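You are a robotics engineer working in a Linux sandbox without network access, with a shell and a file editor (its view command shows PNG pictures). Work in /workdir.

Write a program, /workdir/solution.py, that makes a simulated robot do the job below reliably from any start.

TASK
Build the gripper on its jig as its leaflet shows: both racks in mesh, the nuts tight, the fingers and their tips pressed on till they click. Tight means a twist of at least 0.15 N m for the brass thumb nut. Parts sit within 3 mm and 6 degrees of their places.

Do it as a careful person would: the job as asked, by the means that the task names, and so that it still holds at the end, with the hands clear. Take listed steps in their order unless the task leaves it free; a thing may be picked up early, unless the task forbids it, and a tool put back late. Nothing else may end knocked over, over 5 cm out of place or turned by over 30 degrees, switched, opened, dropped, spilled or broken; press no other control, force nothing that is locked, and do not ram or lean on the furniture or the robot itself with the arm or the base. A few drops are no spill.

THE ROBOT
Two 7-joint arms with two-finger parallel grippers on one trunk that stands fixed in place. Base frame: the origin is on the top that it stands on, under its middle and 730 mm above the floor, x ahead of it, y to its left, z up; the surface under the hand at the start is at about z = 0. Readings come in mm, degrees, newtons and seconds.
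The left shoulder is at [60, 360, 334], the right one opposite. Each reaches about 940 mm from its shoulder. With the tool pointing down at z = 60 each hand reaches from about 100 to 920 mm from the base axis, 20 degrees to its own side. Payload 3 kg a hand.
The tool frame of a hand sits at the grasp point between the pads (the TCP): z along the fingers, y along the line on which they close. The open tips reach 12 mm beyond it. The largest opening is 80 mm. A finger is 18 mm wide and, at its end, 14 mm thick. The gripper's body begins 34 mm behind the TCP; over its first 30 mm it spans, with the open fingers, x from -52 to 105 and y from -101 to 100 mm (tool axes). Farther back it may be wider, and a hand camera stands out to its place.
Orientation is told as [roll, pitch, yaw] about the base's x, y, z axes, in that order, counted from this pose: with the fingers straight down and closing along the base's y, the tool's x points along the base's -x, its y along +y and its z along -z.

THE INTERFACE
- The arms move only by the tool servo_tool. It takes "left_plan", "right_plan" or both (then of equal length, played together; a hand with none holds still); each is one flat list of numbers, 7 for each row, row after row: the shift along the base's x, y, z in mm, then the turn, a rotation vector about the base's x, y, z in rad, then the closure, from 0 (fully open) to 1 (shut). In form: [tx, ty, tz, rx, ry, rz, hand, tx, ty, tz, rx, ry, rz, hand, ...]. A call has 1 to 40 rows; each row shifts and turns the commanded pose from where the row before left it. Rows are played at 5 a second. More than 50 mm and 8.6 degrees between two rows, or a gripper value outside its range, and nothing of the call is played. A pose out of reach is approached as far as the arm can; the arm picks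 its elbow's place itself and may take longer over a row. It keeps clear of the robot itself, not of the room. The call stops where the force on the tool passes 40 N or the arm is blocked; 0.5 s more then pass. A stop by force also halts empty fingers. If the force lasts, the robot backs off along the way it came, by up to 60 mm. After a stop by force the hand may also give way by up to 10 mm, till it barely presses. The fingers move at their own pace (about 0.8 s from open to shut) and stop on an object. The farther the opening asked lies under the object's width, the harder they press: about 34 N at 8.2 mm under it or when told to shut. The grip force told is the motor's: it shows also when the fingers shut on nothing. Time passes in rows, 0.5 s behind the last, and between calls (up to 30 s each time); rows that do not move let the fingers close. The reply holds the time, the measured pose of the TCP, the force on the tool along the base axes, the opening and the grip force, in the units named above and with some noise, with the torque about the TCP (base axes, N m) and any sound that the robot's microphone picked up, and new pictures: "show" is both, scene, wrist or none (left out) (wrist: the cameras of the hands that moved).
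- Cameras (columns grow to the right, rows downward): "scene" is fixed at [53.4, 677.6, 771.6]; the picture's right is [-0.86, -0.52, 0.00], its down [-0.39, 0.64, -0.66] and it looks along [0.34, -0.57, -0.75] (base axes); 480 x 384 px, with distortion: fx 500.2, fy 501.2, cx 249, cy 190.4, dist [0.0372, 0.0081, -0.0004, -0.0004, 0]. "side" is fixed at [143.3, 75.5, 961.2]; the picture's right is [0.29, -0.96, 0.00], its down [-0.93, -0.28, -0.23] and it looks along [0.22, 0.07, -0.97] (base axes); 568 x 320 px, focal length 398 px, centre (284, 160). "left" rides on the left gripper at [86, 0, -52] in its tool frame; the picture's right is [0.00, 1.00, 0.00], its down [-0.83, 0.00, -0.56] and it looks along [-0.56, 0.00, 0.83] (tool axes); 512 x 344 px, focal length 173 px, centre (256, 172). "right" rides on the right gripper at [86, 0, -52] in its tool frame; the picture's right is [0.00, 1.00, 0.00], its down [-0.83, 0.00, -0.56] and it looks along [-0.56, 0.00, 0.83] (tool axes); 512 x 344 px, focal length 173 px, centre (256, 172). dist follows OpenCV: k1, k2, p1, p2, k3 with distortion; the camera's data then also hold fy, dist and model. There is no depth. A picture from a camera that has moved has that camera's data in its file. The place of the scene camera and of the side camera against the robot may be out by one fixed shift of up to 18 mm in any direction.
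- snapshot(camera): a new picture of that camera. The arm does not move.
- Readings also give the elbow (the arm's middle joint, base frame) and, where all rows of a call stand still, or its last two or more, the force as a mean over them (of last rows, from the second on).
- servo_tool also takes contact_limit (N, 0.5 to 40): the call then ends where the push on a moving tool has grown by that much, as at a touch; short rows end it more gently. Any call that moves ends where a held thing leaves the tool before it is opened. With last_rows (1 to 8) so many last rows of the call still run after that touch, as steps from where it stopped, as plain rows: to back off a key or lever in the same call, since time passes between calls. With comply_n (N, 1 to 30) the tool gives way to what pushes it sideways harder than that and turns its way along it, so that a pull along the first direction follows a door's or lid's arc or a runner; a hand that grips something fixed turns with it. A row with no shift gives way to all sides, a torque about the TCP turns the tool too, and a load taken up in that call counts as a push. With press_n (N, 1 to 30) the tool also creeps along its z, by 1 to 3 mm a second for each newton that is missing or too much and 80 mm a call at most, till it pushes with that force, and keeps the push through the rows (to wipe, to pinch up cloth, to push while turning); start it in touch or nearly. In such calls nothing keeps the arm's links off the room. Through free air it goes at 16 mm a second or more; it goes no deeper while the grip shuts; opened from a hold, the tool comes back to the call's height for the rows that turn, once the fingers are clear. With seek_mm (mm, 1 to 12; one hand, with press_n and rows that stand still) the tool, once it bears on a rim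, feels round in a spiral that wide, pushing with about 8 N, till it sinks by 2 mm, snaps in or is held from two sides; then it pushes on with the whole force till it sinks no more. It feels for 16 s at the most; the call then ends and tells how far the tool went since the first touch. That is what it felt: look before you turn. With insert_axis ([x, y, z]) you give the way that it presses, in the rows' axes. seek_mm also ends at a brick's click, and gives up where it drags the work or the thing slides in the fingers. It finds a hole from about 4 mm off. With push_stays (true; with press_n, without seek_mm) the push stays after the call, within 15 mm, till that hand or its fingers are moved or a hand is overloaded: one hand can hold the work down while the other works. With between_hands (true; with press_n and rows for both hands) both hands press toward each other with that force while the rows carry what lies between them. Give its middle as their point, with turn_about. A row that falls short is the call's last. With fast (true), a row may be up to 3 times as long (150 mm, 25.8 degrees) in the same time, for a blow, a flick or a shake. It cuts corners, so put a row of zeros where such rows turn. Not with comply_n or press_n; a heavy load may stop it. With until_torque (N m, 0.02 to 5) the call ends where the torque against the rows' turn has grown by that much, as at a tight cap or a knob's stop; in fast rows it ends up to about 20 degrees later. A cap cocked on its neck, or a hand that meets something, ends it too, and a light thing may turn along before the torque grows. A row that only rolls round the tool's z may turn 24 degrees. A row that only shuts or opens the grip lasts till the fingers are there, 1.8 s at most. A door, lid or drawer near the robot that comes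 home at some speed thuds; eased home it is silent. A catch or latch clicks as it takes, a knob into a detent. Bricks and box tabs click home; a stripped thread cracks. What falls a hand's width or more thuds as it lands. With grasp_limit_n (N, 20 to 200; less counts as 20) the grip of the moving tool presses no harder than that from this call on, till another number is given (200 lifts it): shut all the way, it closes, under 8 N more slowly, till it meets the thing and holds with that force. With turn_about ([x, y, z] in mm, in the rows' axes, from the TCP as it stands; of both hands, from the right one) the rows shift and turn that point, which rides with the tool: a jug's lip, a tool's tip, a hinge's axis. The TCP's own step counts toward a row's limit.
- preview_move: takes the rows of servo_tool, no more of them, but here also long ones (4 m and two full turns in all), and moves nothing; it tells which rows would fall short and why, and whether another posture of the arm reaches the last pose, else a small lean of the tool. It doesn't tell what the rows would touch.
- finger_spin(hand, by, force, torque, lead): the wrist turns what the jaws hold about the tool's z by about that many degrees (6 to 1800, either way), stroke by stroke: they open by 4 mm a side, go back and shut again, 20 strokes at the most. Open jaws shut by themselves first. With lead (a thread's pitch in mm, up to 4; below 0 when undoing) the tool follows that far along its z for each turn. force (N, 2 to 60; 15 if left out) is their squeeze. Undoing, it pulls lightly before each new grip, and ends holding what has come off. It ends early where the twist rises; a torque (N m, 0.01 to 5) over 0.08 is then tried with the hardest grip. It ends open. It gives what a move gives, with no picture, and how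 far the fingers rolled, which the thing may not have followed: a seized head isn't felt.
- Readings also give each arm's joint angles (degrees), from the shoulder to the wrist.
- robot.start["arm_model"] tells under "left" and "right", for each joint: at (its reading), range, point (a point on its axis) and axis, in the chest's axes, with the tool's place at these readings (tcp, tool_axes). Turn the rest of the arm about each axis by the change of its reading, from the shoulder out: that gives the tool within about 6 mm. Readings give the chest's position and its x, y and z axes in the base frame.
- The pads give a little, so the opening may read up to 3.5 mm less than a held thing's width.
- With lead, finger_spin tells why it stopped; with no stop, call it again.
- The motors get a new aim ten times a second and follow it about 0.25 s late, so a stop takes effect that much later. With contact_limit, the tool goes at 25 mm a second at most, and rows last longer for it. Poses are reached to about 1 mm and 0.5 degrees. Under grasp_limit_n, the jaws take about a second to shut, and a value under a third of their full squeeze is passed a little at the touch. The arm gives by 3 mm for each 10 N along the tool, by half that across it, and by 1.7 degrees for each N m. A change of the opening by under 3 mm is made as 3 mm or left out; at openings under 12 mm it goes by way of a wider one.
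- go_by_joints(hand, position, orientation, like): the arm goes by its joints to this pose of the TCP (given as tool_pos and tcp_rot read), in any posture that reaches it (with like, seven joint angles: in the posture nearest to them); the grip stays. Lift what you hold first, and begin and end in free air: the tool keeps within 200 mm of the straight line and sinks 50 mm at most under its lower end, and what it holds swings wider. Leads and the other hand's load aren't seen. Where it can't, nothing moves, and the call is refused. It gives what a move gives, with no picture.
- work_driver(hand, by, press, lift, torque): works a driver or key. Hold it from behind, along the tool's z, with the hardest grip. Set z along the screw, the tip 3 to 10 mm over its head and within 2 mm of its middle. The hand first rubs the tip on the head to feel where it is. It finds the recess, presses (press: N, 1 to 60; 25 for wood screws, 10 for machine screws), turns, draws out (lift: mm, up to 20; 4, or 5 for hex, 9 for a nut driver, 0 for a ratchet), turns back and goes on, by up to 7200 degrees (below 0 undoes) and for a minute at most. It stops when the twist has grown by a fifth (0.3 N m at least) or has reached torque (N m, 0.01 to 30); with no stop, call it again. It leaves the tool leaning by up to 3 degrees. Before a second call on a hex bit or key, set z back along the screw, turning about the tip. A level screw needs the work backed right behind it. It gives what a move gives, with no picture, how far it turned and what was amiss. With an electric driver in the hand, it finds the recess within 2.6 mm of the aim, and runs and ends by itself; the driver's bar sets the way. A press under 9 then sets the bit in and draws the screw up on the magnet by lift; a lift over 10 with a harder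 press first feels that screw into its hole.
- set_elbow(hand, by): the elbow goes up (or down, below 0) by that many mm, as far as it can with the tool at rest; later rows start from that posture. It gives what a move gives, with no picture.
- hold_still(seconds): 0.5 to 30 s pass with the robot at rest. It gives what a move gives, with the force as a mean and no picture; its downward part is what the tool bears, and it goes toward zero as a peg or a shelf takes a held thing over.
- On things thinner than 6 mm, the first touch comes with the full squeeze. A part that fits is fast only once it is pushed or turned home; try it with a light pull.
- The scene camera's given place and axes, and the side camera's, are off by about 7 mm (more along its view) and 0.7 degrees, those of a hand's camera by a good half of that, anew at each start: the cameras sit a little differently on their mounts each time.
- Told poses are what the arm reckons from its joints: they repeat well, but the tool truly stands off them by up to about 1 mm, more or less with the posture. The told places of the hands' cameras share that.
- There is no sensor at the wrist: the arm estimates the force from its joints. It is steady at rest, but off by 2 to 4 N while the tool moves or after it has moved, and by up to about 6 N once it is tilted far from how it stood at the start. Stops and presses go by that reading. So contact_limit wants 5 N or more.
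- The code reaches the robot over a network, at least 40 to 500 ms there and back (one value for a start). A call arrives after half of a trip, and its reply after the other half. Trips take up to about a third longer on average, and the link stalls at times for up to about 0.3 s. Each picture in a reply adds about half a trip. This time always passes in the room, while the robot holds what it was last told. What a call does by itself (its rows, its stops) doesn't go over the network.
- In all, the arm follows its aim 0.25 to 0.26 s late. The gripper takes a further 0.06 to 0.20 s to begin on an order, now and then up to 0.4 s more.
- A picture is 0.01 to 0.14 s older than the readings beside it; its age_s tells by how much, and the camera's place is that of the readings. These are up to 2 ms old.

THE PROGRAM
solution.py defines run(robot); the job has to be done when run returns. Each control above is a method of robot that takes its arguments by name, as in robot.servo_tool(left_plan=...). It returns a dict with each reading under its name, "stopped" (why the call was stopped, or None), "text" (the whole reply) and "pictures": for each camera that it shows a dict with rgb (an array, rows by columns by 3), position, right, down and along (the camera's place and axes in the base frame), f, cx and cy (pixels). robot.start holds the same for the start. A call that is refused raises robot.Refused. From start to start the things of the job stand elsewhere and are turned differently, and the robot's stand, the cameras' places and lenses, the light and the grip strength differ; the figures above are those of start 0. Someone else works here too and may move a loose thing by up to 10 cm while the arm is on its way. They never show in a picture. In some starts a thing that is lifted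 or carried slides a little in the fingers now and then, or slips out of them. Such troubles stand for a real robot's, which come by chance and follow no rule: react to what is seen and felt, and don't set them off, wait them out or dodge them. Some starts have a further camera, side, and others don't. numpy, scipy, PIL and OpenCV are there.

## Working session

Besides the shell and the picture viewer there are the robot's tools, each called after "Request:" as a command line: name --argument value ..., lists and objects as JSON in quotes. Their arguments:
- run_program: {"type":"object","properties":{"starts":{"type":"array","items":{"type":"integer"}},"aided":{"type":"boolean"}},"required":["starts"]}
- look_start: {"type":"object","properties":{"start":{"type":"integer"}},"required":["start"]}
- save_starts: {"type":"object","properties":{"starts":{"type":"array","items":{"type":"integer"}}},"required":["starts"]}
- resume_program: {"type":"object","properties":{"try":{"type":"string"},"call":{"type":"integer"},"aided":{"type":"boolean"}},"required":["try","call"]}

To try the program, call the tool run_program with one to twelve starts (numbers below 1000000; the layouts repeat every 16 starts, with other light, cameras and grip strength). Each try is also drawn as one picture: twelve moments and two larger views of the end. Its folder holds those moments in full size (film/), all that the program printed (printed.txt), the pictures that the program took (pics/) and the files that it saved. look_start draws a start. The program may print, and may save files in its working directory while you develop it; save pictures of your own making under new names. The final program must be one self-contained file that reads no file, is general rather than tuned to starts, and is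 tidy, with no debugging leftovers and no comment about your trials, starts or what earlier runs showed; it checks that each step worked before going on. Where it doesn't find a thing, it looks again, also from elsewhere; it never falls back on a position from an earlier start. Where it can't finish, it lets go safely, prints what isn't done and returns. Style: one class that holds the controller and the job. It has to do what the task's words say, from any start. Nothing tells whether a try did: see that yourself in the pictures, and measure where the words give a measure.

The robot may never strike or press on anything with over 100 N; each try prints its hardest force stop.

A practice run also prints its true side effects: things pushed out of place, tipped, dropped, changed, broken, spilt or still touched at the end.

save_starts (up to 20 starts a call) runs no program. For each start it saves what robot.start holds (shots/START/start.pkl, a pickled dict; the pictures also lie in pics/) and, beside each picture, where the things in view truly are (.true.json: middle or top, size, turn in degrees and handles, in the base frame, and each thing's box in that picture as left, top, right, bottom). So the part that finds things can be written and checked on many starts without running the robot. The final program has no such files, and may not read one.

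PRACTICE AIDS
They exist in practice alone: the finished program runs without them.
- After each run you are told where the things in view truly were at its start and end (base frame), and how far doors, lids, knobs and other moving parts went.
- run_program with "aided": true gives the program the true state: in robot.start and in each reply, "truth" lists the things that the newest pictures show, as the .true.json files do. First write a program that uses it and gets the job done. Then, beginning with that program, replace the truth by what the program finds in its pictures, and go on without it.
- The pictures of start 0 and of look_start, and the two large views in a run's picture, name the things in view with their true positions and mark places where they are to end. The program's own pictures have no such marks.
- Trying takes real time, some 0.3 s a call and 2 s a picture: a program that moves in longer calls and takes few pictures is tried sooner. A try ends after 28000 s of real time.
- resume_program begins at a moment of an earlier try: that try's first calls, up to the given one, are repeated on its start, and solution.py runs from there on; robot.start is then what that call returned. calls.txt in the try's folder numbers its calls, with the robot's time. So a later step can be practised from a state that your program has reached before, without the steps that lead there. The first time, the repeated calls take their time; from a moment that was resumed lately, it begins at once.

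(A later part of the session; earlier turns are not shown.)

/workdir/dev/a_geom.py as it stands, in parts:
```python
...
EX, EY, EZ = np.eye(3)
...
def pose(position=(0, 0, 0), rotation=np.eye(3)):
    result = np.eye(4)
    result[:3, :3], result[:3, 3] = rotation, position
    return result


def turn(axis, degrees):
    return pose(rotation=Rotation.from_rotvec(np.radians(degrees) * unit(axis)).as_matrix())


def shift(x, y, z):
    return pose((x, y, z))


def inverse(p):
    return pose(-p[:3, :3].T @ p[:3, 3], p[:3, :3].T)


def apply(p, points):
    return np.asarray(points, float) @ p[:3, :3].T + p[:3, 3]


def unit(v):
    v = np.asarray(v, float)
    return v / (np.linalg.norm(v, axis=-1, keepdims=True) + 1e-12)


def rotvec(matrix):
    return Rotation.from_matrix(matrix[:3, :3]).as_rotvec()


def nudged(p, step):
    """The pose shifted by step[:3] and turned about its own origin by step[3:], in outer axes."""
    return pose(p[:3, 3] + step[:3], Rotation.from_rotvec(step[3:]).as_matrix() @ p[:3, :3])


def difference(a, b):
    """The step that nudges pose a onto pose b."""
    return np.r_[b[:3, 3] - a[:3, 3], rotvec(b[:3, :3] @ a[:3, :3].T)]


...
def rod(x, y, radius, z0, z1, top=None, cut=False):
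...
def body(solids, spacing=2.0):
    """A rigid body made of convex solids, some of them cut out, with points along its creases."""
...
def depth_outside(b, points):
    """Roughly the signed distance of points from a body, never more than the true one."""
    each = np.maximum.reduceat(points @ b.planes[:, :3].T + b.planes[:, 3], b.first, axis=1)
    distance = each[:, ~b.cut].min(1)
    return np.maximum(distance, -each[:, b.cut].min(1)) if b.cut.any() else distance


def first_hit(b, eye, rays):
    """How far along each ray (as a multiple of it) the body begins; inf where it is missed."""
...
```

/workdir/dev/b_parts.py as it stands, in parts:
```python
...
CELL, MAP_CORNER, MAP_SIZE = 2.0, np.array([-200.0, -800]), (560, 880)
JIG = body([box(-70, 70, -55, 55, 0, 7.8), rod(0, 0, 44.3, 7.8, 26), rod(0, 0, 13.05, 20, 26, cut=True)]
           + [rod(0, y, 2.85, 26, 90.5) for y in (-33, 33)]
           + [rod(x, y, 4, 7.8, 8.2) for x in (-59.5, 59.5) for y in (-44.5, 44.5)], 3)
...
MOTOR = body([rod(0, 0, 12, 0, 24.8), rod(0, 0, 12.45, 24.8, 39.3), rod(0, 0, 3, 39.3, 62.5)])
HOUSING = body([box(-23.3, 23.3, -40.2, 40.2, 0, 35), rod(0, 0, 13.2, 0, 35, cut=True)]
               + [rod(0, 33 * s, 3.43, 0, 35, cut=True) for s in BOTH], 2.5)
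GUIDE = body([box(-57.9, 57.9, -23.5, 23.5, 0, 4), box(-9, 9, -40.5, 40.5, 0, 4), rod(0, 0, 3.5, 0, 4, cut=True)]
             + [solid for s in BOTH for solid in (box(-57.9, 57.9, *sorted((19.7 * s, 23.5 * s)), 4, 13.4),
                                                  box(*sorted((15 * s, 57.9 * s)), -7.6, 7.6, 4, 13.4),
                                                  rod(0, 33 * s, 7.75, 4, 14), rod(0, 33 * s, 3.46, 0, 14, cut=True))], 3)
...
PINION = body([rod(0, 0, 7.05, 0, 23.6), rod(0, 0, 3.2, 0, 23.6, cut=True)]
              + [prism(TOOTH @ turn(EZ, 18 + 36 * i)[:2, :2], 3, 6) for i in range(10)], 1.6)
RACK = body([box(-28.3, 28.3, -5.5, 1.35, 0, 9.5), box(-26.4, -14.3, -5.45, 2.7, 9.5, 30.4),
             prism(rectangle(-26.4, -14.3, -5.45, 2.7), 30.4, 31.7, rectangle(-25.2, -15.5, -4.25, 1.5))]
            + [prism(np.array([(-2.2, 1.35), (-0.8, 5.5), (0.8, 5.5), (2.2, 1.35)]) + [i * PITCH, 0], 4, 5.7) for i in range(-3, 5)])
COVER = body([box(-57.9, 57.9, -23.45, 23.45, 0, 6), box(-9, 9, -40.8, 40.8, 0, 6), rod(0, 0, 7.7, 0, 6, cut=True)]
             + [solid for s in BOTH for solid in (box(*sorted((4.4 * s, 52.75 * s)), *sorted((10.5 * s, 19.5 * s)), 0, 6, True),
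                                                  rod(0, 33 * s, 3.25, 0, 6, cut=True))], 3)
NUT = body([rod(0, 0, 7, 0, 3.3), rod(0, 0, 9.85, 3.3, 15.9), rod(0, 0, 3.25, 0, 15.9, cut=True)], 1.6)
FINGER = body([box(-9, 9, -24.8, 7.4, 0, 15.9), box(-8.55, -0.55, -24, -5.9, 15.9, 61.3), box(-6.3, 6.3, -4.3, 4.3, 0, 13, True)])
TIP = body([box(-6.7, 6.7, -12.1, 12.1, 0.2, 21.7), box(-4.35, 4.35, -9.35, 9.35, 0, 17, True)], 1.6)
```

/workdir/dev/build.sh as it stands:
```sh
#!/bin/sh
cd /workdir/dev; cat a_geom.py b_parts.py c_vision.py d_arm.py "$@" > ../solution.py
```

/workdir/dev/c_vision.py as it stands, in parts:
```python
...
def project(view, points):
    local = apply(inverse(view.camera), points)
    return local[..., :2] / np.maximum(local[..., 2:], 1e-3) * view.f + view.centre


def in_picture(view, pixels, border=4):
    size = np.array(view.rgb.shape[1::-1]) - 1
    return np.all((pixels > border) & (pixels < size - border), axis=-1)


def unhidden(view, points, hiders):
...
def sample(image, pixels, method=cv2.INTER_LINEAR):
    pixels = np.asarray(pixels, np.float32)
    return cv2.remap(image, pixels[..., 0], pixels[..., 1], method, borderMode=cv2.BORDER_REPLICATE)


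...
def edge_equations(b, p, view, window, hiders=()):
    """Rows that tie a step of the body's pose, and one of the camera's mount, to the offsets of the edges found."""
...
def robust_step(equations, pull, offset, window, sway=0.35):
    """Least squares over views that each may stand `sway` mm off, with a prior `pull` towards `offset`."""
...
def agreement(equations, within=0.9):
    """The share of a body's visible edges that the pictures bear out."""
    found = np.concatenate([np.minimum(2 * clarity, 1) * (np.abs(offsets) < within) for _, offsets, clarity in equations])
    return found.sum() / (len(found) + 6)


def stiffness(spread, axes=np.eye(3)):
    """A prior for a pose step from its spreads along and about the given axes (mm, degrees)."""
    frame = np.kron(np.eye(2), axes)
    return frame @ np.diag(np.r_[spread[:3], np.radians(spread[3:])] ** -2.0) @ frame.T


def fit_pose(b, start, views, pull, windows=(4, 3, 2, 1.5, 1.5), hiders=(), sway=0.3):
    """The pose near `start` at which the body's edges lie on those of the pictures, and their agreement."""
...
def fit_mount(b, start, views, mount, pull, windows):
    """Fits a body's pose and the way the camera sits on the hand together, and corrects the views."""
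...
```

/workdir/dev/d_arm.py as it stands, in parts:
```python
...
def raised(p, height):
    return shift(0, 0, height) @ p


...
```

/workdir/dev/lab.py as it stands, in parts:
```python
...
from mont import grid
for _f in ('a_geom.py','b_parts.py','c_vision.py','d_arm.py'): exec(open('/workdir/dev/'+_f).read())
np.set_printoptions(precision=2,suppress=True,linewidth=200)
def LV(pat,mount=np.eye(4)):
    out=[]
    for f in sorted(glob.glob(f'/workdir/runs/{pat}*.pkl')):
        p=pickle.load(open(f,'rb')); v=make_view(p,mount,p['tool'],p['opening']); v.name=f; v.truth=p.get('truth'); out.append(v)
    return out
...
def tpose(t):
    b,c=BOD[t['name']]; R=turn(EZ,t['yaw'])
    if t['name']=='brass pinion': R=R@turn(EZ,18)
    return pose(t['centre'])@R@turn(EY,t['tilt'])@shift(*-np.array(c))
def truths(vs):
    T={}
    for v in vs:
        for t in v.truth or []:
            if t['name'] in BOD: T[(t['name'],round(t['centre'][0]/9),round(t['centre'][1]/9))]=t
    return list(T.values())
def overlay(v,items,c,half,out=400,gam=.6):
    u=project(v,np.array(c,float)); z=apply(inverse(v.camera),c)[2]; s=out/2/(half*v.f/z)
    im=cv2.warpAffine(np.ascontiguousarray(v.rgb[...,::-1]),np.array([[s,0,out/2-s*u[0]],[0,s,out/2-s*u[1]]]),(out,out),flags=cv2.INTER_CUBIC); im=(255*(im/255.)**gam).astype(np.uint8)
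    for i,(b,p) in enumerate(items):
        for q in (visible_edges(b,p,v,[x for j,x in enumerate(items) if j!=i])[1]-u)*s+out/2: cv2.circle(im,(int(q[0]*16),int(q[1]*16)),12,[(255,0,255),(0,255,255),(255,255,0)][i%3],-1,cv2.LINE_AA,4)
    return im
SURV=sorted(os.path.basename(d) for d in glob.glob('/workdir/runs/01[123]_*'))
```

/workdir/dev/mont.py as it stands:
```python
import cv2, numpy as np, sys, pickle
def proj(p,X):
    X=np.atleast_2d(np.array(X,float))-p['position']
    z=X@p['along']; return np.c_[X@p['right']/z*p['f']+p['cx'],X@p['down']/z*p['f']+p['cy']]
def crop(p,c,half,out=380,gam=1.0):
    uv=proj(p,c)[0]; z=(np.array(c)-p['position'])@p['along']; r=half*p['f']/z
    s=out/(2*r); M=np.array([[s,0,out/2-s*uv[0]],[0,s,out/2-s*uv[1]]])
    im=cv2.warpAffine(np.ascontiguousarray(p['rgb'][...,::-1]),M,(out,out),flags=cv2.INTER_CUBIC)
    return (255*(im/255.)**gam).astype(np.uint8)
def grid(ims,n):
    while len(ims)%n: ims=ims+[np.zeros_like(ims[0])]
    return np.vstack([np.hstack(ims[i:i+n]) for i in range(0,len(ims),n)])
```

View /workdir/v/a.png

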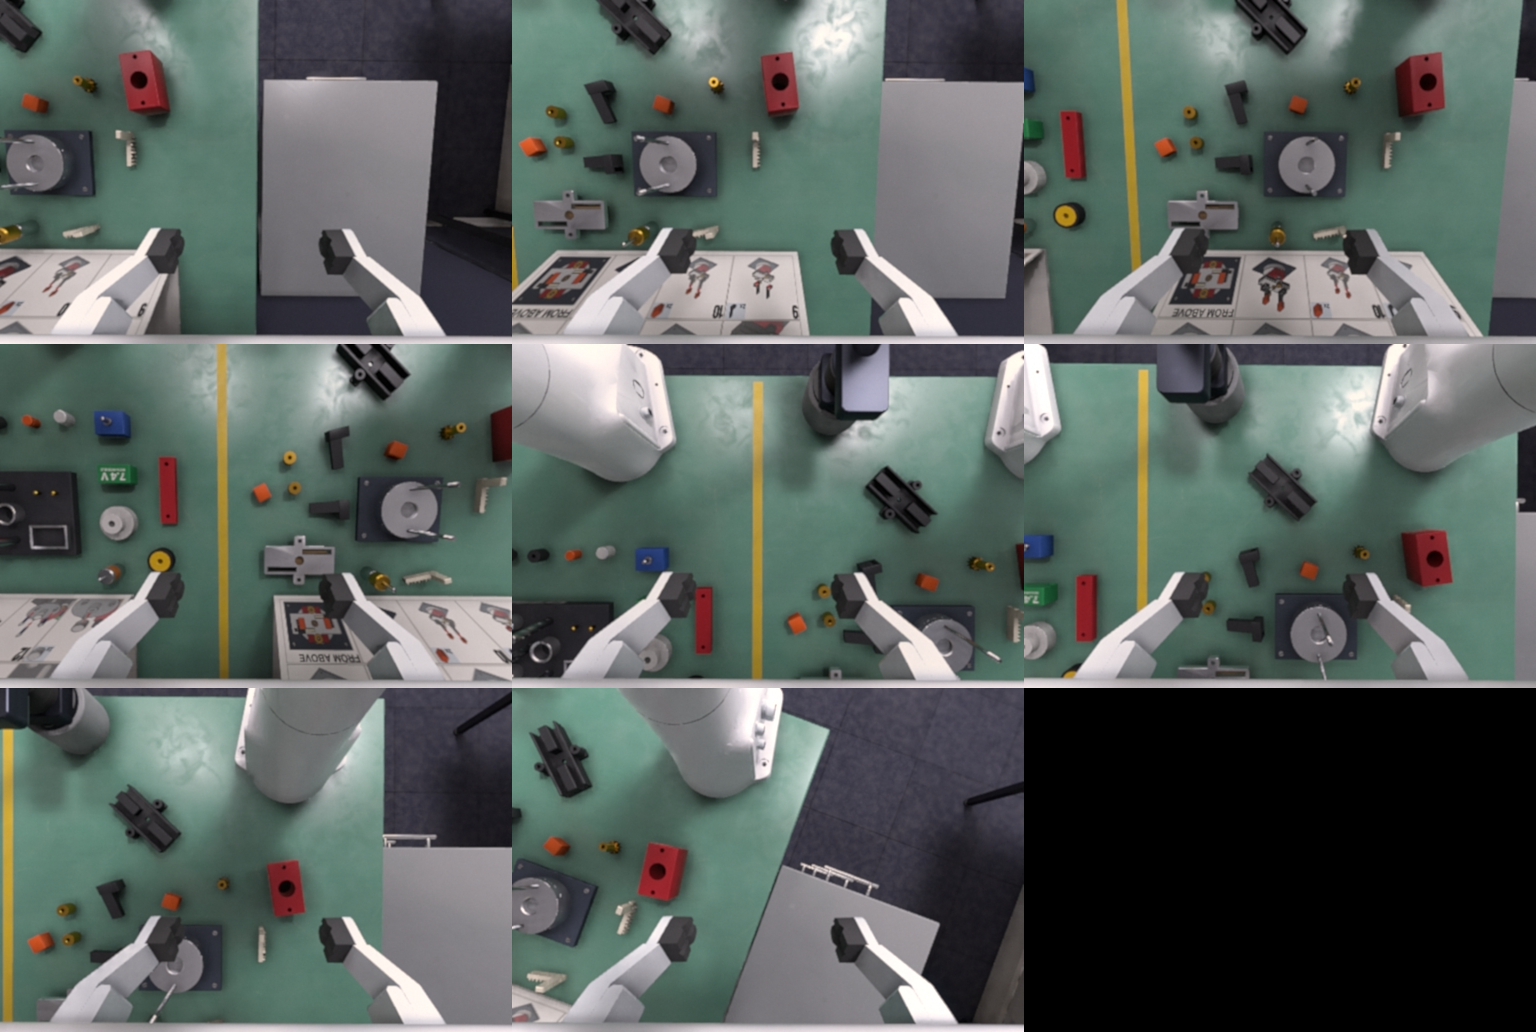

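```bash
cd /workdir/dev; cat > c_search.py <<'EOF'


# ---------------------------------------------------------------- finding things on the green mat

LAYERS = np.arange(3.0, 64, 6)
COLOURS = ('any', 'red', 'orange', 'brass', 'dark', 'grey', 'cream')


def ramp(x, low, high):
    return np.clip((x - low) / (high - low), 0, 1)


def classify(view):
    """For each pixel: whether it shows the room at all, and how well it fits each of COLOURS ('any': not the mat)."""
    rgb = view.rgb.astype(np.float32) + 4
    green = (rgb[..., 1] > 1.12 * rgb[..., 0]) & (rgb[..., 1] > 1.02 * rgb[..., 2])
    red, light, blue = np.moveaxis(np.log(rgb / np.median(rgb[green] if green.any() else rgb[0], axis=0)), -1, 0)
    warm, cool = red - light, blue - light
    solid = np.maximum(ramp(np.hypot(warm - np.clip(0.2 * light, 0, 0.1), cool), 0.1, 0.2), ramp(light, -1.2, -1.6))
    plain = solid * ramp(warm, 0.7, 0.5) * ramp(cool, -0.2, -0.05)
    rows, columns = np.mgrid[2:rgb.shape[0]:4, 2:rgb.shape[1]:4]
    far = apply(view.camera, np.c_[(np.c_[columns.ravel(), rows.ravel()] - view.centre) / view.f, np.ones(rows.size)] * 500)
    seen = cv2.erode(unhidden(view, far, view.hiders).reshape(rows.shape).astype(np.float32), np.ones((3, 3)))
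    return np.dstack([solid, ramp(warm, 0.5, 0.8) * ramp(cool, -0.25, -0.05), ramp(warm, 0.6, 0.85) * ramp(cool, -0.05, -0.25),
                      ramp(warm, 0.95, 0.7) * ramp(cool, -0.1, -0.3), plain * ramp(light, 0.2, -0.3),
                      plain * ramp(light, -0.7, -0.1), plain * ramp(light, -0.8, -0.3) * ramp(cool - 0.4 * warm, 0.05, -0.03),
                      cv2.resize(seen, rgb.shape[1::-1], interpolation=cv2.INTER_NEAREST)]).astype(np.float32)


def make_volume(views, low, high):
    """What the views tell about the space over a piece of the bench: which of it is filled, and in what colour."""
    corner = MAP_CORNER + CELL * ((np.array(low, float) - MAP_CORNER) // CELL)
    shape = ((high - corner) // CELL).astype(int)
    spots = corner + CELL * (np.moveaxis(np.indices(shape), 0, -1) + 0.5)
    sums = np.zeros((len(LAYERS), *shape, len(COLOURS) + 1), np.float32)
    for view in views:
        classes = classify(view)
        classes[..., :-1] *= classes[..., -1:]
        for layer, z in zip(sums, LAYERS):
            pixels = project(view, np.dstack([spots, np.full(shape, z)]))
            layer += sample(classes, np.clip(pixels, -9, 999)) * in_picture(view, pixels, 1)[..., None]
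    count = sums[..., -1]
    filled = 1 - np.clip((count - sums[..., 0]) / np.maximum(0.3 * count, 0.9), 0, 1)
    shares = np.moveaxis(sums[..., :-1] / np.maximum(count, 0.5)[..., None], -1, 0)
    return SimpleNamespace(corner=corner, spots=spots, filled=filled, count=count, colour=dict(zip(COLOURS, filled * shares)))


def make_template(b, rest, spacing=2.5):
    """Points of the layers that the resting body fills, and points round it that would be seen to be empty."""
    hull = apply(rest, b.hull)
    across = [np.arange(a - 7, z + 7, spacing) for a, z in zip(hull.min(0)[:2], hull.max(0)[:2])]
    points = np.stack(np.meshgrid(*across, LAYERS[LAYERS < hull[:, 2].max() + 12]), axis=-1).reshape(-1, 3)
    local = apply(inverse(rest), points)
    depth = depth_outside(b, local)
    eyes = apply(inverse(rest), [(0, 0, 300), (170, 0, 280), (-170, 0, 280), (0, 170, 280), (0, -170, 280)])
    missed = sum(np.isinf(first_hit(b, eye, local - eye)) for eye in eyes)
    chosen = [points[mask] for mask in (depth < -0.6, (depth > 1.5) & (depth < 7) & (missed >= 2))]
    return [some[np.random.default_rng(0).permutation(len(some))[:260]] for some in chosen]


def match(volume, template, colour, turns, spots):
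    """How well the template fits at each of the spots when turned by each of the turns."""
    inside = volume.colour[colour]
    outside = (volume.filled + inside) / 2
    scores = np.zeros((len(turns), len(spots)), np.float32)
    for values, points, sign in ((inside, template[0], 1), (outside, template[1], -1)):
        for score, p in zip(scores, turns):
            cells = ((spots[:, None] + apply(p, points)[:, :2] - volume.corner) * (1 / CELL)).astype(np.int32)
            cells = np.clip(cells, 0, np.array(values.shape[1:]) - 1)
            score += sign * values[np.searchsorted(LAYERS, points[:, 2] - 1), cells[..., 0], cells[..., 1]].mean(1)
    return scores


def search(volume, template, colour, span, most):
    """The best few places for a template, well apart, as (score, pose)."""
    middle = template[0].mean(0) * [1, 1, 0]
    template = [points - middle for points in template]
    radius = np.linalg.norm(template[0][:, :2], axis=1).mean()
    layers = np.searchsorted(LAYERS, template[0][:, 2] - 1)
    likely = np.tensordot(np.bincount(layers, minlength=len(LAYERS)) / len(layers), volume.colour[colour], 1)
    stride = int(np.clip(radius / 7, 1, 4))
    likely = cv2.GaussianBlur(likely, (0, 0), 0.4 * radius / CELL)[::stride, ::stride]
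    spots = volume.spots[::stride, ::stride][likely > 0.2]
    spots = spots[np.argsort(-likely[likely > 0.2])[:6000]]
    turns = [turn(EZ, a) for a in np.arange(0, span, 12)]
    scores = match(volume, template, colour, turns, spots)
    found = []
    while len(found) < most and scores.size and scores.max() > 0.05:
        i, j = np.unravel_index(scores.argmax(), scores.shape)
        near = spots[j] + np.mgrid[-2:3, -2:3].reshape(2, -1).T * 0.6 * stride
        finer = [turn(EZ, a) @ turns[i] for a in ((0, -3, 3, -6, 6) if len(turns) > 1 else (0,))]
        fine = match(volume, template, colour, finer, near)
        k, n = np.unravel_index(fine.argmax(), fine.shape)
        found.append((fine.max(), shift(*near[n], 0) @ finer[k] @ shift(*-middle)))
        scores[:, np.linalg.norm(spots - spots[j], axis=1) < 1.5 * radius + 5] = 0
    return found
EOF
sed -i "s/'c_vision.py','d_arm.py'/'c_vision.py','c_search.py','d_arm.py'/" lab.py
sed -i "s/c_vision.py d_arm.py/c_vision.py c_search.py d_arm.py/" build.sh
cat > t1.py <<'EOF'
from lab import *
vs=LV(SURV[int(sys.argv[1])]+'/survey'); t=time.time()
V=make_volume(vs,(0,-300),(640,720)); print(time.time()-t)
ims=[V.filled[0],V.filled[2],V.filled[5],np.minimum(V.count[0]/6,1)]+[V.colour[c][1] for c in COLOURS[1:]]
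cv2.imwrite('../v/a.png',grid([np.uint8(255*np.clip(i,0,1))[::-1,::-1] for i in ims],3))
EOF
python t1.py 1
```

```text
1.0517618656158447
```

View /workdir/v/a.png

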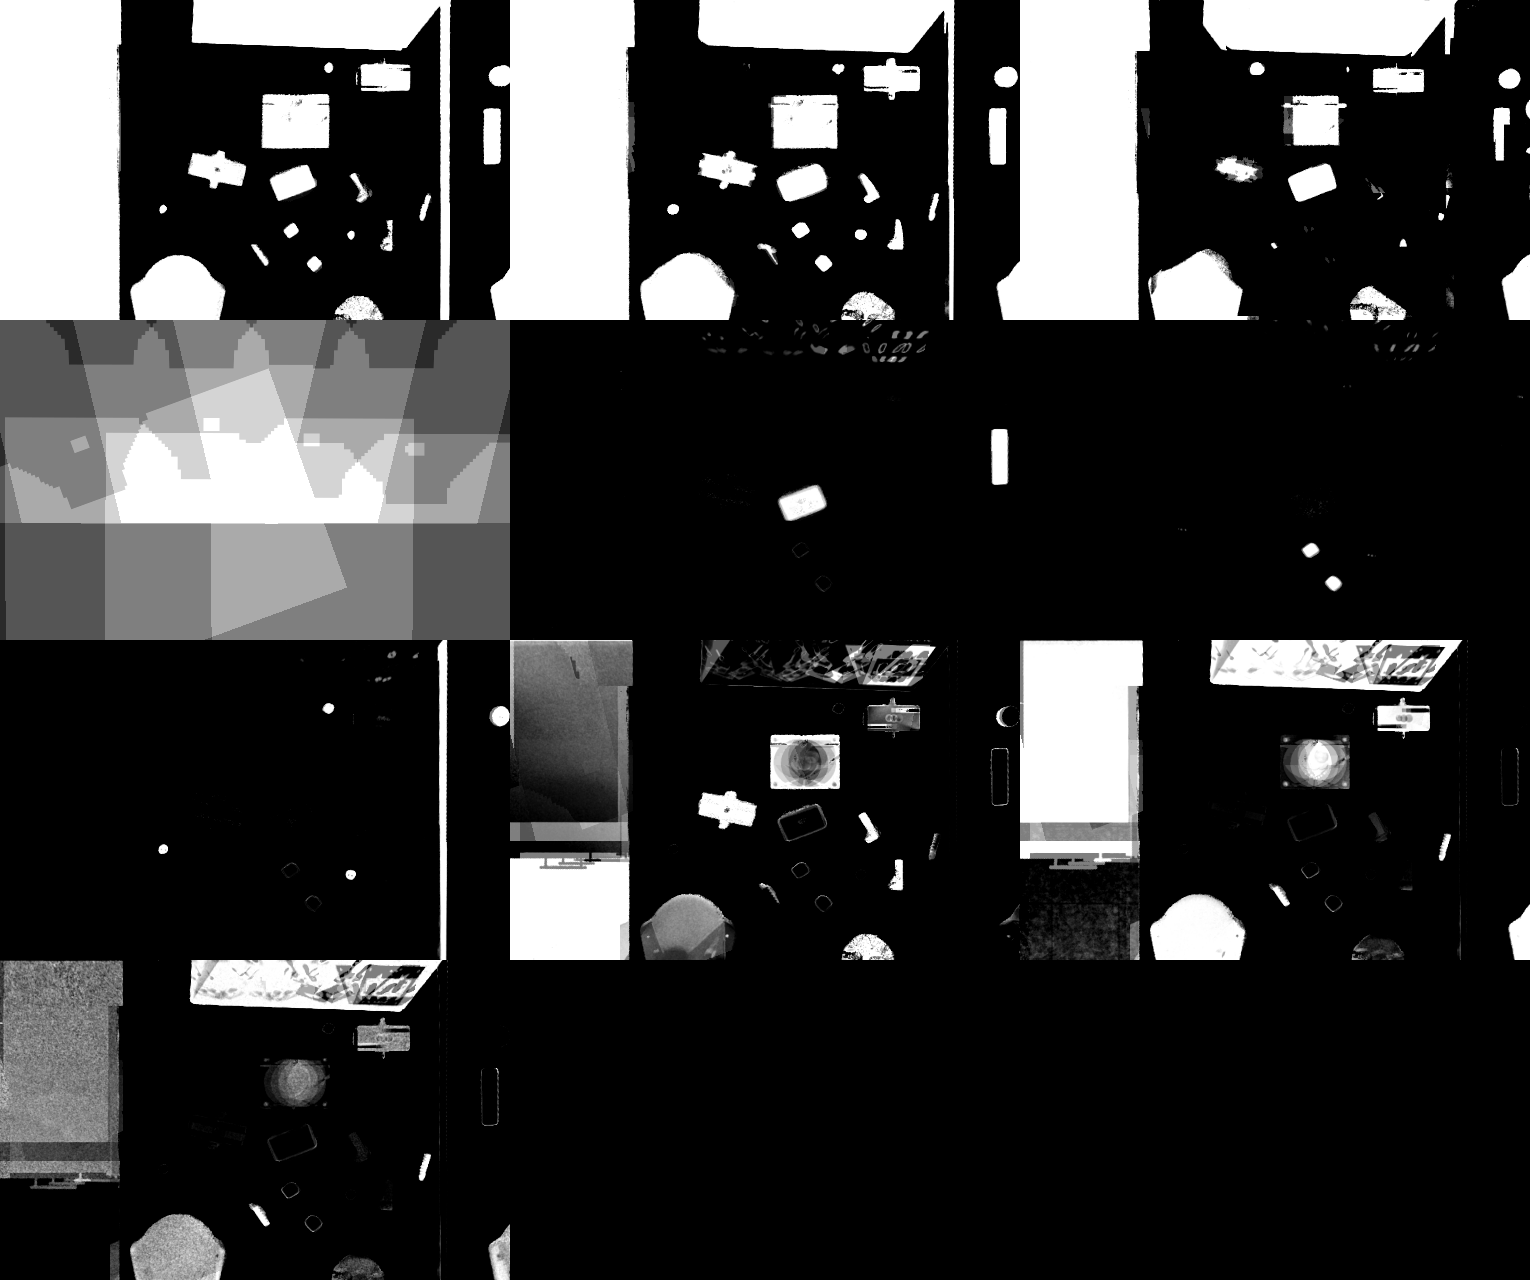

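```bash
cd /workdir/dev; python - <<'EOF'
import re
s=open('c_search.py').read()
s=s.replace('''def make_template(b, rest, spacing=2.5):
    """Points of the layers that the resting body fills, and points round it that would be seen to be empty."""''','''def make_template(b, rest, coloured=None, spacing=2.5):
    """Points of the layers that the resting body's coloured piece fills, and points that would be seen to be empty."""''')
s=s.replace("chosen = [points[mask] for mask in (depth < -0.6,","chosen = [points[mask] for mask in (depth_outside(coloured or b, local) < -0.6,")
open('c_search.py','w').write(s)
EOF
cat > t2.py <<'EOF'
from lab import *
def resting(b, down, height=0):
    planes = ConvexHull(b.hull).equations
    reach = (planes[:, :3] @ unit(down)) / -(planes[:, :3] @ b.middle + planes[:, 3])
    p = pose(rotation=Rotation.align_vectors([-EZ], [planes[reach.argmax(), :3]])[0].as_matrix())
    return raised(p, height - apply(p, b.hull)[:, 2].min())
BR=body([rod(0, 0, 12.45, 24.8, 39.3)])
K={'gear motor':(MOTOR,'brass',1,1,[np.eye(4)],BR),'motor housing':(HOUSING,'red',180,1,[np.eye(4)],None),'rack guide':(GUIDE,'dark',180,1,[np.eye(4)],None),'brass pinion':(PINION,'brass',1,1,[np.eye(4)],None),
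'slotted cover':(COVER,'grey',180,1,[np.eye(4),shift(0,0,12)],None),'toothed rack':(RACK,'cream',360,2,[np.eye(4)],None),'brass thumb nut':(NUT,'brass',1,2,[np.eye(4)],None),'gripper finger':(FINGER,'dark',360,2,[resting(FINGER,EX)],None),'rubber fingertip':(TIP,'orange',180,2,[resting(TIP,EX)],None)}
FLAT=stiffness([5,5,0.7,0.7,0.7,8])
if __name__=='__main__':
  for run in [SURV[int(a)] for a in sys.argv[1:]]:
    vs=LV(run+'/survey'); t=time.time()
    V=make_volume(vs,(0,-300),(640,720))
    c=[(s,*fit_pose(JIG,p,vs,stiffness([8,8,4,1,1,5]),(4,3,2,1.5),sway=1.5)) for s,p in search(V,make_template(JIG,np.eye(4)),'any',180,3)]
    print(run,'jig',[(round(float(s),2),round(a,2),p[:3,3].round().tolist()) for s,p,a in c[:2]])
    J=max(c,key=lambda x:x[0]+x[2])[1]; J=shift(*J[:2,3],0)@turn(EZ,np.degrees(np.arctan2(J[1,0],J[0,0])))
    J,m,a=fit_mount(JIG,J,vs,np.eye(4),stiffness([8,8,.5,.3,.3,5]),(4,3,2,1.5,1.5))
    V=make_volume(vs,(0,J[1,3]-345),(J[0,3]+190,J[1,3]+370))
    T=truths(vs)
    for name,(b,col,span,n,rests,cb) in K.items():
        tt=[tpose(x) for x in T if x['name']==name]; out=[]
        for rest in rests:
            for s,p in search(V,make_template(b,rest,cb),col,span,n+2):
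                q,a=fit_pose(b,p@rest,vs,FLAT,(2.5,2,1.5),sway=1)
                d=[np.linalg.norm(apply(q,b.middle)-apply(x,b.middle)) for x in tt]; k=int(np.argmin(d))
                e=np.degrees(difference(q,tt[k])[3:]); ang=np.degrees(np.linalg.norm(rotvec(inverse(q)@tt[k])))
                out.append((s+a,f"{'*' if d[k]<6 else ' '}{s:.2f}/{a:.2f}"+(f"({d[k]:.1f},{ang if span>1 else 0:.0f})" if d[k]<15 else '')))
        print('  ',name[-7:],*[o[1] for o in sorted(out)[::-1][:n+1]],end='|')
    print(round(time.time()-t,1))
EOF
python t2.py 0 1 2 3 4 5 6 7 8 9 10 11 12
```

```text
011_start16 jig [(0.99, np.float32(0.55), [399.0, 171.0, 1.0]), (0.68, np.float64(0.11), [4.0, -8.0, 1.0])]
   r motor *0.89/0.62(4.5,0)  0.55/0.09|   housing *0.70/0.74(3.8,180)  0.25/0.20|   k guide *0.89/0.66(2.2,180)  0.48/0.15|    pinion *0.86/0.47(2.7,0)  0.87/0.20|   d cover *0.64/0.77(3.5,180)  0.47/0.38(12.3,179)|   ed rack *0.94/0.58(2.7,1) *0.83/0.61(3.7,0)  0.43/0.43|   umb nut *0.92/0.76(3.8,0) *0.93/0.72(4.1,0)  0.82/0.46|    finger *0.87/0.71(3.9,2) *0.87/0.68(4.2,1)  0.49/0.24|   ngertip *0.85/0.80(3.6,179) *0.85/0.69(3.6,179)  0.55/0.13|9.8
012_start17 jig [(0.97, np.float32(0.64), [397.0, 129.0, 2.0]), (0.59, np.float64(0.13), [69.0, 378.0, -4.0])]
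   r motor  0.94/0.62(12.7,0)  0.58/0.06|   housing  0.70/0.64(12.5,180)  0.28/0.19|   k guide  0.86/0.66(13.1,180)  0.41/0.18|    pinion  0.90/0.49(12.1,0)  0.88/0.20|   d cover  0.70/0.79(12.8,180)  0.47/0.36(13.1,179)|   ed rack  0.89/0.62(12.3,0)  0.59/0.47(12.0,1)  0.47/0.32|   umb nut  0.94/0.77(12.1,0)  0.86/0.63(12.7,0)  0.89/0.46|    finger  0.83/0.73(11.5,1)  0.82/0.64(11.1,1)  0.54/0.27|   ngertip  0.78/0.51(12.2,1)  0.77/0.32(10.6,80) *0.33/0.24(3.1,74)|9.5
012_start18 jig [(0.99, np.float32(0.76), [397.0, 78.0, -3.0]), (0.64, np.float64(0.13), [3.0, -2.0, -2.0])]
   r motor *0.97/0.77(3.0,0)  0.13/0.16|   housing *0.72/0.82(3.6,180)  0.27/0.18|   k guide *0.91/0.73(3.6,0)  0.48/0.16|    pinion *0.90/0.57(2.9,0)  0.88/0.19|   d cover *0.73/0.89(3.9,180)  0.60/0.49(11.5,179)|   ed rack *0.90/0.72(2.6,1) *0.76/0.73(3.7,1)  0.58/0.30|   umb nut *0.96/0.84(3.1,0) *0.95/0.83(3.2,0)  0.86/0.40|    finger *0.89/0.82(2.6,1) *0.79/0.77(3.5,1)  0.54/0.29|   ngertip *0.92/0.75(3.4,0) *0.88/0.78(2.9,180)  0.55/0.19(14.4,4)|9.0
012_start19 jig [(0.93, np.float32(0.62), [400.0, 126.0, 2.0]), (0.6, np.float64(0.15), [73.0, 374.0, -2.0])]
   r motor *0.95/0.81(4.2,0)  0.57/0.09|   housing *0.81/0.90(4.0,0)  0.31/0.21|   k guide *0.93/0.88(3.2,180)  0.49/0.18|    pinion *0.85/0.64(4.2,0)  0.85/0.21|   d cover *0.78/0.88(3.9,180)  0.58/0.53(13.0,179)|   ed rack *0.91/0.67(3.9,0) *0.73/0.78(3.5,0)  0.49/0.41|   umb nut *0.95/0.92(3.8,0) *0.60/0.85(3.7,0)  0.84/0.41|    finger *0.88/0.83(4.6,0) *0.75/0.82(3.9,1)  0.55/0.31|   ngertip *0.94/0.88(3.4,180) *0.93/0.81(3.9,0)  0.54/0.18|9.3
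012_start20 jig [(0.98, np.float32(0.73), [348.0, 73.0, 0.0]), (0.62, np.float64(0.11), [104.0, 169.0, -0.0])]
   r motor *0.98/0.86(2.7,0)  0.47/0.21|   housing *0.77/0.88(2.6,180)  0.27/0.31|   k guide *0.86/0.91(1.3,180)  0.47/0.19|    pinion *0.82/0.67(2.2,0)  0.80/0.27|   d cover *0.73/0.92(1.7,180)  0.47/0.51(13.4,179)|   ed rack *0.89/0.70(1.8,0) *0.80/0.68(1.4,1)  0.54/0.41|   umb nut *0.88/0.92(2.1,0) *0.82/0.91(2.2,0)  0.83/0.40|    finger *0.93/0.82(2.2,0) *0.83/0.86(2.0,0)  0.50/0.31|   ngertip *0.92/0.88(1.8,1) *0.84/0.86(2.2,180)  0.51/0.27|8.8
012_start21 jig [(0.98, np.float32(0.71), [399.0, 129.0, 1.0]), (0.6, np.float64(0.15), [71.0, 377.0, -2.0])]
   r motor *0.97/0.83(3.6,0)  0.20/0.22|   housing *0.80/0.86(3.8,1)  0.24/0.29|   k guide *0.92/0.82(3.5,1)  0.48/0.19|    pinion *0.83/0.62(4.0,0)  0.88/0.22|   d cover *0.75/0.88(4.7,180)  0.58/0.52(13.2,179)|   ed rack *0.77/0.66(4.4,0) *0.71/0.72(3.7,0)  0.48/0.38|   umb nut *0.96/0.93(3.7,0) *0.95/0.87(4.4,0)  0.80/0.46|    finger *0.90/0.84(5.1,1) *0.75/0.84(5.0,1)  0.54/0.33|   ngertip *0.94/0.85(3.7,180) *0.91/0.79(4.2,1)  0.53/0.20|9.3
012_start22 jig [(0.91, np.float32(0.65), [398.0, 120.0, 0.0]), (0.58, np.float64(0.1), [84.0, 346.0, 1.0])]
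   r motor *0.96/0.81(2.3,0)  0.52/0.04|   housing *0.75/0.82(3.3,180)  0.24/0.22|   k guide *0.91/0.78(3.1,0)  0.46/0.18|    pinion *0.86/0.60(2.4,0)  0.87/0.22|   d cover *0.83/0.83(2.2,180)  0.63/0.41(9.4,180)|   ed rack *0.88/0.72(2.2,1) *0.80/0.66(2.6,1)  0.46/0.38|   umb nut *0.92/0.90(2.1,0) *0.74/0.87(2.7,0)  0.85/0.40|    finger *0.90/0.86(2.7,1) *0.75/0.69(3.3,3)  0.53/0.33|   ngertip *0.89/0.80(2.2,1) *0.72/0.83(2.9,180)  0.51/0.17|9.5
012_start23 jig [(0.86, np.float32(0.23), [351.0, 172.0, -4.0]), (0.68, np.float64(0.13), [2.0, -0.0, 1.0])]
   r motor  0.86/0.35(9.0,0)  0.55/0.06|   housing  0.79/0.40(9.6,180)  0.29/0.20|   k guide  0.77/0.45(6.7,3)  0.35/0.14|    pinion  0.66/0.25(7.3,0)  0.61/0.17|   d cover  0.70/0.60(13.3,180)  0.63/0.46(8.4,180)|   ed rack  0.86/0.36(7.5,1)  0.75/0.18(6.6,1)  0.57/0.22|   umb nut  0.64/0.38(9.1,0)  0.60/0.37  0.53/0.24|    finger  0.61/0.28(9.3,1)  0.46/0.26(6.7,1)  0.51/0.19|   ngertip  0.78/0.28(9.6,87)  0.77/0.28(9.4,80)  0.30/0.12|9.3
012_start24 jig [(0.95, np.float32(0.67), [401.0, 120.0, -9.0]), (0.68, np.float64(0.15), [7.0, -7.0, 4.0])]
   r motor  0.92/0.80(14.8,0)  0.57/0.04|   housing  0.78/0.85(14.2,1)  0.22/0.17|   k guide  0.89/0.73(13.9,180)  0.49/0.18|    pinion  0.86/0.47(13.7,0)  0.88/0.19|   d cover  0.72/0.86(14.5,180)  0.55/0.53|   ed rack  0.86/0.60(13.8,1)  0.76/0.56(14.1,1)  0.50/0.29|   umb nut  0.94/0.85(14.8,0)  0.93/0.79(14.6,0)  0.84/0.38|    finger  0.83/0.78  0.78/0.75  0.54/0.33|   ngertip  0.92/0.81(14.3,1)  0.88/0.83  0.57/0.29|9.7
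013_start25 jig [(0.97, np.float32(0.64), [395.0, 326.0, -0.0]), (0.65, np.float64(0.32), [404.0, -274.0, 1.0])]
   r motor *0.98/0.77(2.3,0)  0.23/0.25|   housing *0.69/0.88(2.5,0)  0.28/0.22|   k guide *0.88/0.88(2.5,0)  0.44/0.15|    pinion *0.89/0.67(1.9,0)  0.86/0.22|   d cover *0.75/0.82(1.6,180)  0.58/0.48(9.2,180)|   ed rack *0.89/0.64(1.6,0) *0.86/0.64(1.7,1)  0.50/0.40|   umb nut *0.94/0.92(2.2,0) *0.97/0.88(2.1,0)  0.88/0.41|    finger *0.88/0.76(2.5,0) *0.85/0.78(2.5,0)  0.52/0.49|   ngertip *0.92/0.80(1.4,0) *0.92/0.73(2.1,0)  0.46/0.31(14.3,88)|8.9
013_start26 jig [(0.96, np.float32(0.7), [397.0, 126.0, -5.0]), (0.71, np.float64(0.15), [5.0, -3.0, 5.0])]
   r motor *0.95/0.82(4.3,0)  0.45/0.19|   housing *0.75/0.91(3.4,180)  0.29/0.28|   k guide *0.86/0.84(3.9,180)  0.47/0.16|    pinion *0.56/0.60(4.0,0)  0.82/0.21|   d cover *0.82/0.86(3.4,180)  0.64/0.50(10.4,180)|   ed rack *0.88/0.72(3.7,1) *0.79/0.66(4.0,1)  0.50/0.34|   umb nut *0.95/0.93(3.4,0) *0.86/0.90(3.8,0)  0.54/0.39|    finger *0.77/0.85(3.9,1) *0.74/0.79(3.9,1)  0.52/0.32|   ngertip *0.92/0.88(4.1,179) *0.88/0.84(3.9,1)  0.57/0.20|9.6
013_start27 jig [(0.96, np.float32(0.6), [347.0, 72.0, 3.0]), (0.57, np.float32(0.11), [324.0, 232.0, -4.0])]
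   r motor *0.96/0.85(0.7,0)  0.16/0.18|   housing *0.74/0.92(1.3,0)  0.25/0.26|   k guide *0.93/0.83(0.9,180)  0.47/0.18|    pinion *0.88/0.68(0.8,0)  0.86/0.22|   d cover *0.80/0.92(0.7,180)  0.52/0.47(12.3,179)|   ed rack *0.82/0.77(0.7,0) *0.74/0.68(0.8,0)  0.54/0.40|   umb nut *0.95/0.92(0.5,0) *0.95/0.92(0.2,0)  0.87/0.50|    finger *0.81/0.82(1.4,1) *0.65/0.87(1.9,1)  0.52/0.36|   ngertip *0.91/0.86(1.7,180) *0.89/0.61(2.9,88)  0.59/0.14|9.1
013_start29 jig [(0.97, np.float32(0.5), [399.0, 227.0, -6.0]), (0.65, np.float64(0.16), [8.0, 6.0, 8.0])]
   r motor *0.78/0.75(4.2,0)  0.29/0.33|   housing *0.81/0.88(3.7,0)  0.29/0.19|   k guide *0.92/0.85(3.5,0)  0.44/0.15|    pinion *0.87/0.61(3.0,0)  0.87/0.20|   d cover *0.84/0.86(3.3,180)  0.59/0.39(10.9,180)|   ed rack *0.94/0.67(3.2,0) *0.92/0.64(3.1,1)  0.56/0.33|   umb nut *0.97/0.91(3.4,0) *0.97/0.90(3.6,0)  0.84/0.47|    finger *0.91/0.77(2.8,1) *0.76/0.76(2.8,0)  0.52/0.32|   ngertip *0.85/0.83(3.8,1) *0.87/0.56(4.8,88)  0.56/0.26|9.2
```

```bash
cd /workdir/dev; cat > t3.py <<'EOF'
from t2 import *
for run in [SURV[int(a)] for a in sys.argv[1:]]:
    vs=LV(run+'/survey'); T=truths(vs)
    V=make_volume(vs,(200,-100),(500,420))
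    s,J=search(V,make_template(JIG,np.eye(4)),'any',180,1)[0]
    J,m,a=fit_mount(JIG,J,vs,np.eye(4),stiffness([8,8,.5,.3,.3,5]),(5,4,3,2,1.5,1.5))
    d=difference(np.eye(4),m); print(run,J[:3,3],d[:3],np.degrees(d[3:]),a,[round(float(agreement([edge_equations(JIG,J,v,1.5)])),2) for v in vs])
    # mount from the truth of the housing, guide and cover
    for v in vs: v.camera=v.told.copy()
    m=np.eye(4)
    for w in (8,6,4,3,2,1.5):
        eq=[edge_equations(BOD[t['name']][0],tpose(t),v,w) for v in vs for t in T if t['name'] in('motor housing','rack guide','gripper finger')]
        eq=[(r[:,6:],o,c) for r,o,c in eq]
        m=m@nudged(np.eye(4),robust_step(eq,stiffness([5,5,5,.6,.6,.6]),difference(m,np.eye(4)),w))
        for v in vs: v.camera=v.told@m
    d=difference(np.eye(4),m); print('   truth',d[:3],np.degrees(d[3:]),agreement(eq))
EOF
python t3.py 1 7 8 2
```

```text
012_start17 [400.82 127.46  -0.17] [-3.08  4.11  2.63] [ 0.03  0.17 -0.11] 0.7791569 [0.44, 0.79, 0.85, 0.82, 0.74, 0.45, 0.77, 0.88]
   truth [-5.85  1.54  2.31] [ 0.29  0.24 -0.04] 0.6971827735549567
012_start23 [348.5  173.89   0.21] [-8.54 -2.55 -6.62] [-0.25  1.89  0.27] 0.3436197 [0.32, 0.31, 0.33, 0.45, 0.47, 0.34, 0.24, 0.21]
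   truth [ -3.48  -3.55 -14.51] [-0.28  0.65  0.13] 0.5985549811771467
012_start24 [411.41 121.6   -0.19] [-0.44 10.24 -7.21] [-0.2   0.33 -0.19] 0.7849733812888688 [0.71, 0.83, 0.92, 0.76, 0.0, 0.13, 0.76, 0.49]
   truth [ 3.45 -2.31 -8.89] [ 0.15  0.23 -0.14] 0.7876277645130565
012_start18 [399.31  77.72  -0.15] [-1.33  1.7  -2.4 ] [-0.12  0.19 -0.03] 0.80316794 [0.44, 0.76, 0.85, 0.84, 0.76, 0.64, 0.82, 0.85]
   truth [-4.01  0.98 -2.52] [0.08 0.16 0.04] 0.7684732460428099
```

```bash
cd /workdir/dev; cat > t4.py <<'EOF'
from t2 import *
ims=[]
vs=LV('007_start0/tip')
T=[t for t in truths(vs) if t['name']=='rubber fingertip']
for v in vs[:8]:
    t=min(T,key=lambda t:np.linalg.norm(project(v,np.array(t['centre']))-v.centre)); ims.append(overlay(v,[],t['centre'],24,190,.8))
while len(ims)<8: ims.append(ims[-1]*0)
for k in (2,4,9):
    vs=LV(SURV[k]+'/survey'); t=[t for t in truths(vs) if t['name']=='rubber fingertip'][0]
    ims+=[overlay(v,[],t['centre'],30,190,.8) for v in vs]
vs=LV('007_start0/motor')+LV('007_start0/nut')+LV('007_start0/rack')
T=[t for t in truths(vs) if t['name']=='brass pinion']
vs.sort(key=lambda v:np.linalg.norm(v.camera[:3,3]-T[0]['centre'])+1000*(not in_picture(v,project(v,np.array(T[0]['centre'])),20)))
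ims+=[overlay(v,[],T[0]['centre'],20,190,.7) for v in vs[:8]]
cv2.imwrite('../v/a.png',grid(ims,8))
EOF
python t4.py
```

```text
Traceback (most recent call last):
  File "/workdir/dev/t4.py", line 6, in <module>
    t=min(T,key=lambda t:np.linalg.norm(project(v,np.array(t['centre']))-v.centre)); ims.append(overlay(v,[],t['centre'],24,190,.8))
ValueError: min() iterable argument is empty
```

View /workdir/v/a.png

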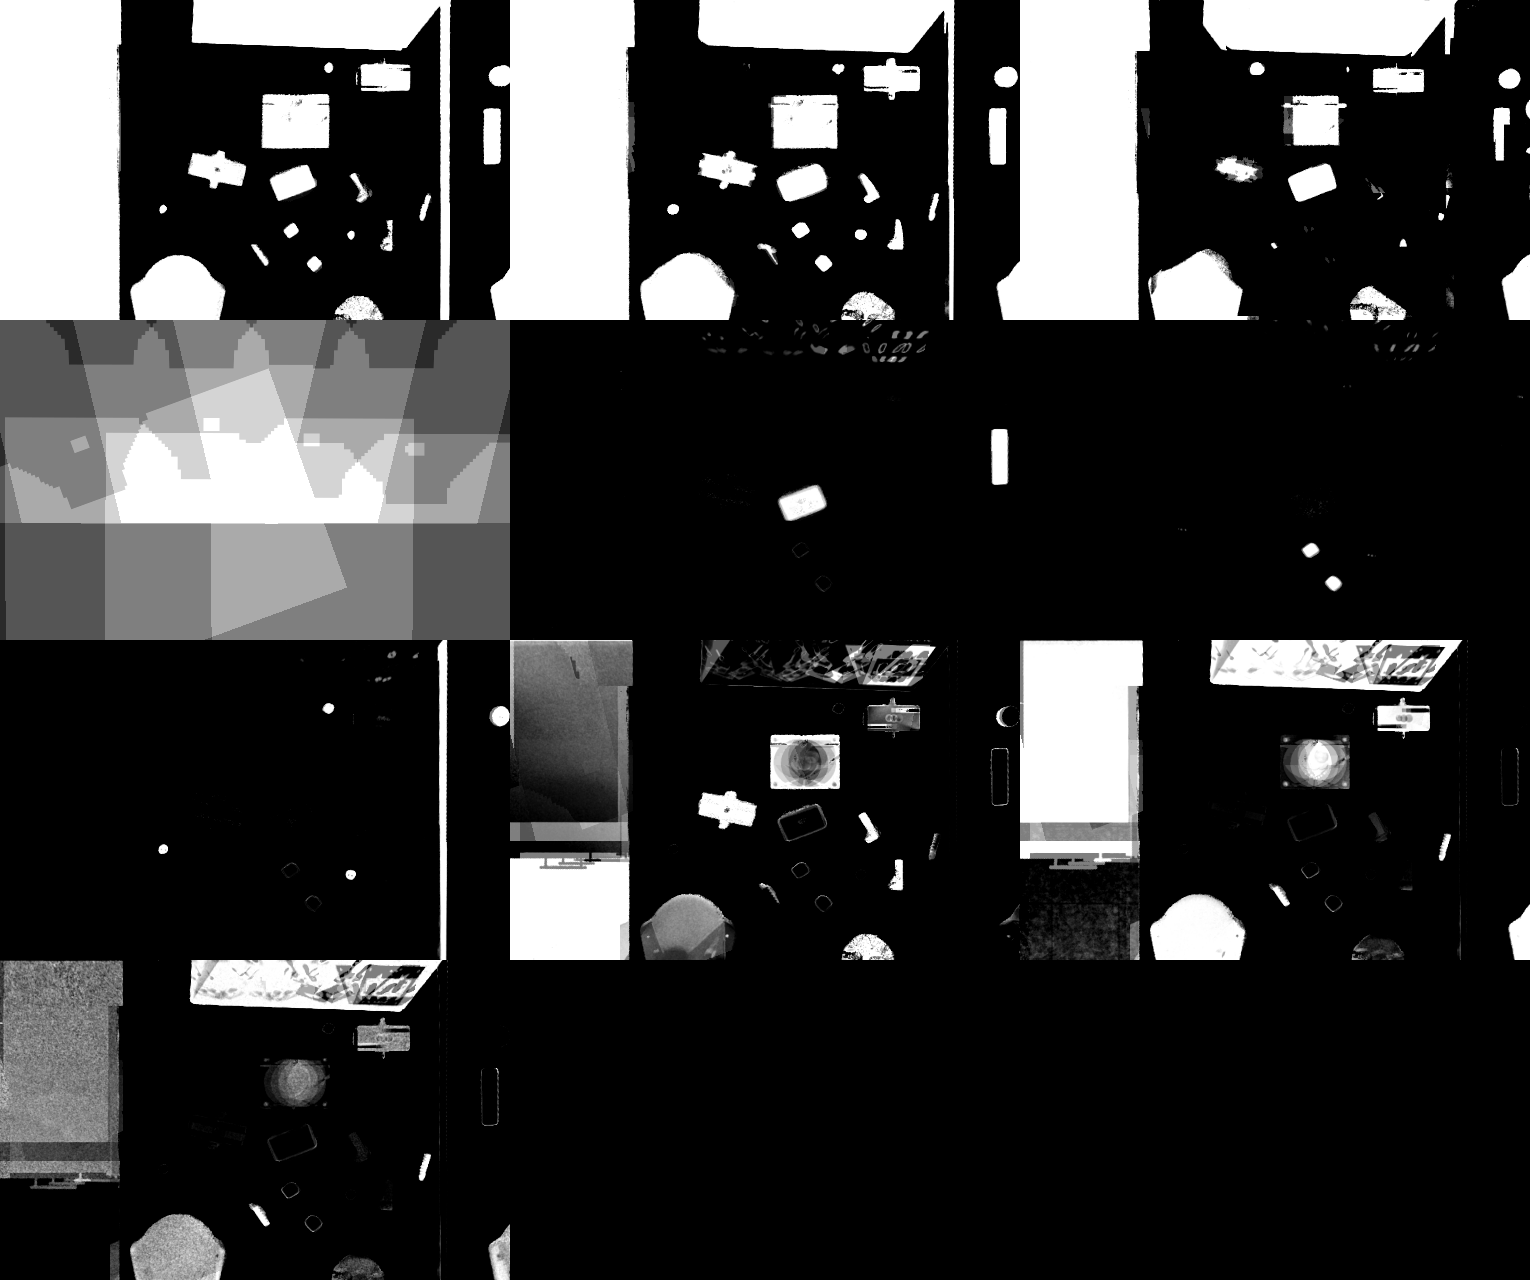

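```bash
cd /workdir/dev; python - <<'EOF'
s=open('t4.py').read()
s=s.replace("T=[t for t in truths(vs) if t['name']=='rubber fingertip']\nfor","TT=truths(LV(SURV[0]+'/survey')); T=[t for t in TT if t['name']=='rubber fingertip']\nfor").replace("T=[t for t in truths(vs) if t['name']=='brass pinion']","T=[t for t in TT if t['name']=='brass pinion']")
open('t4.py','w').write(s)
EOF
python t4.py
```

```text
(no output)
```

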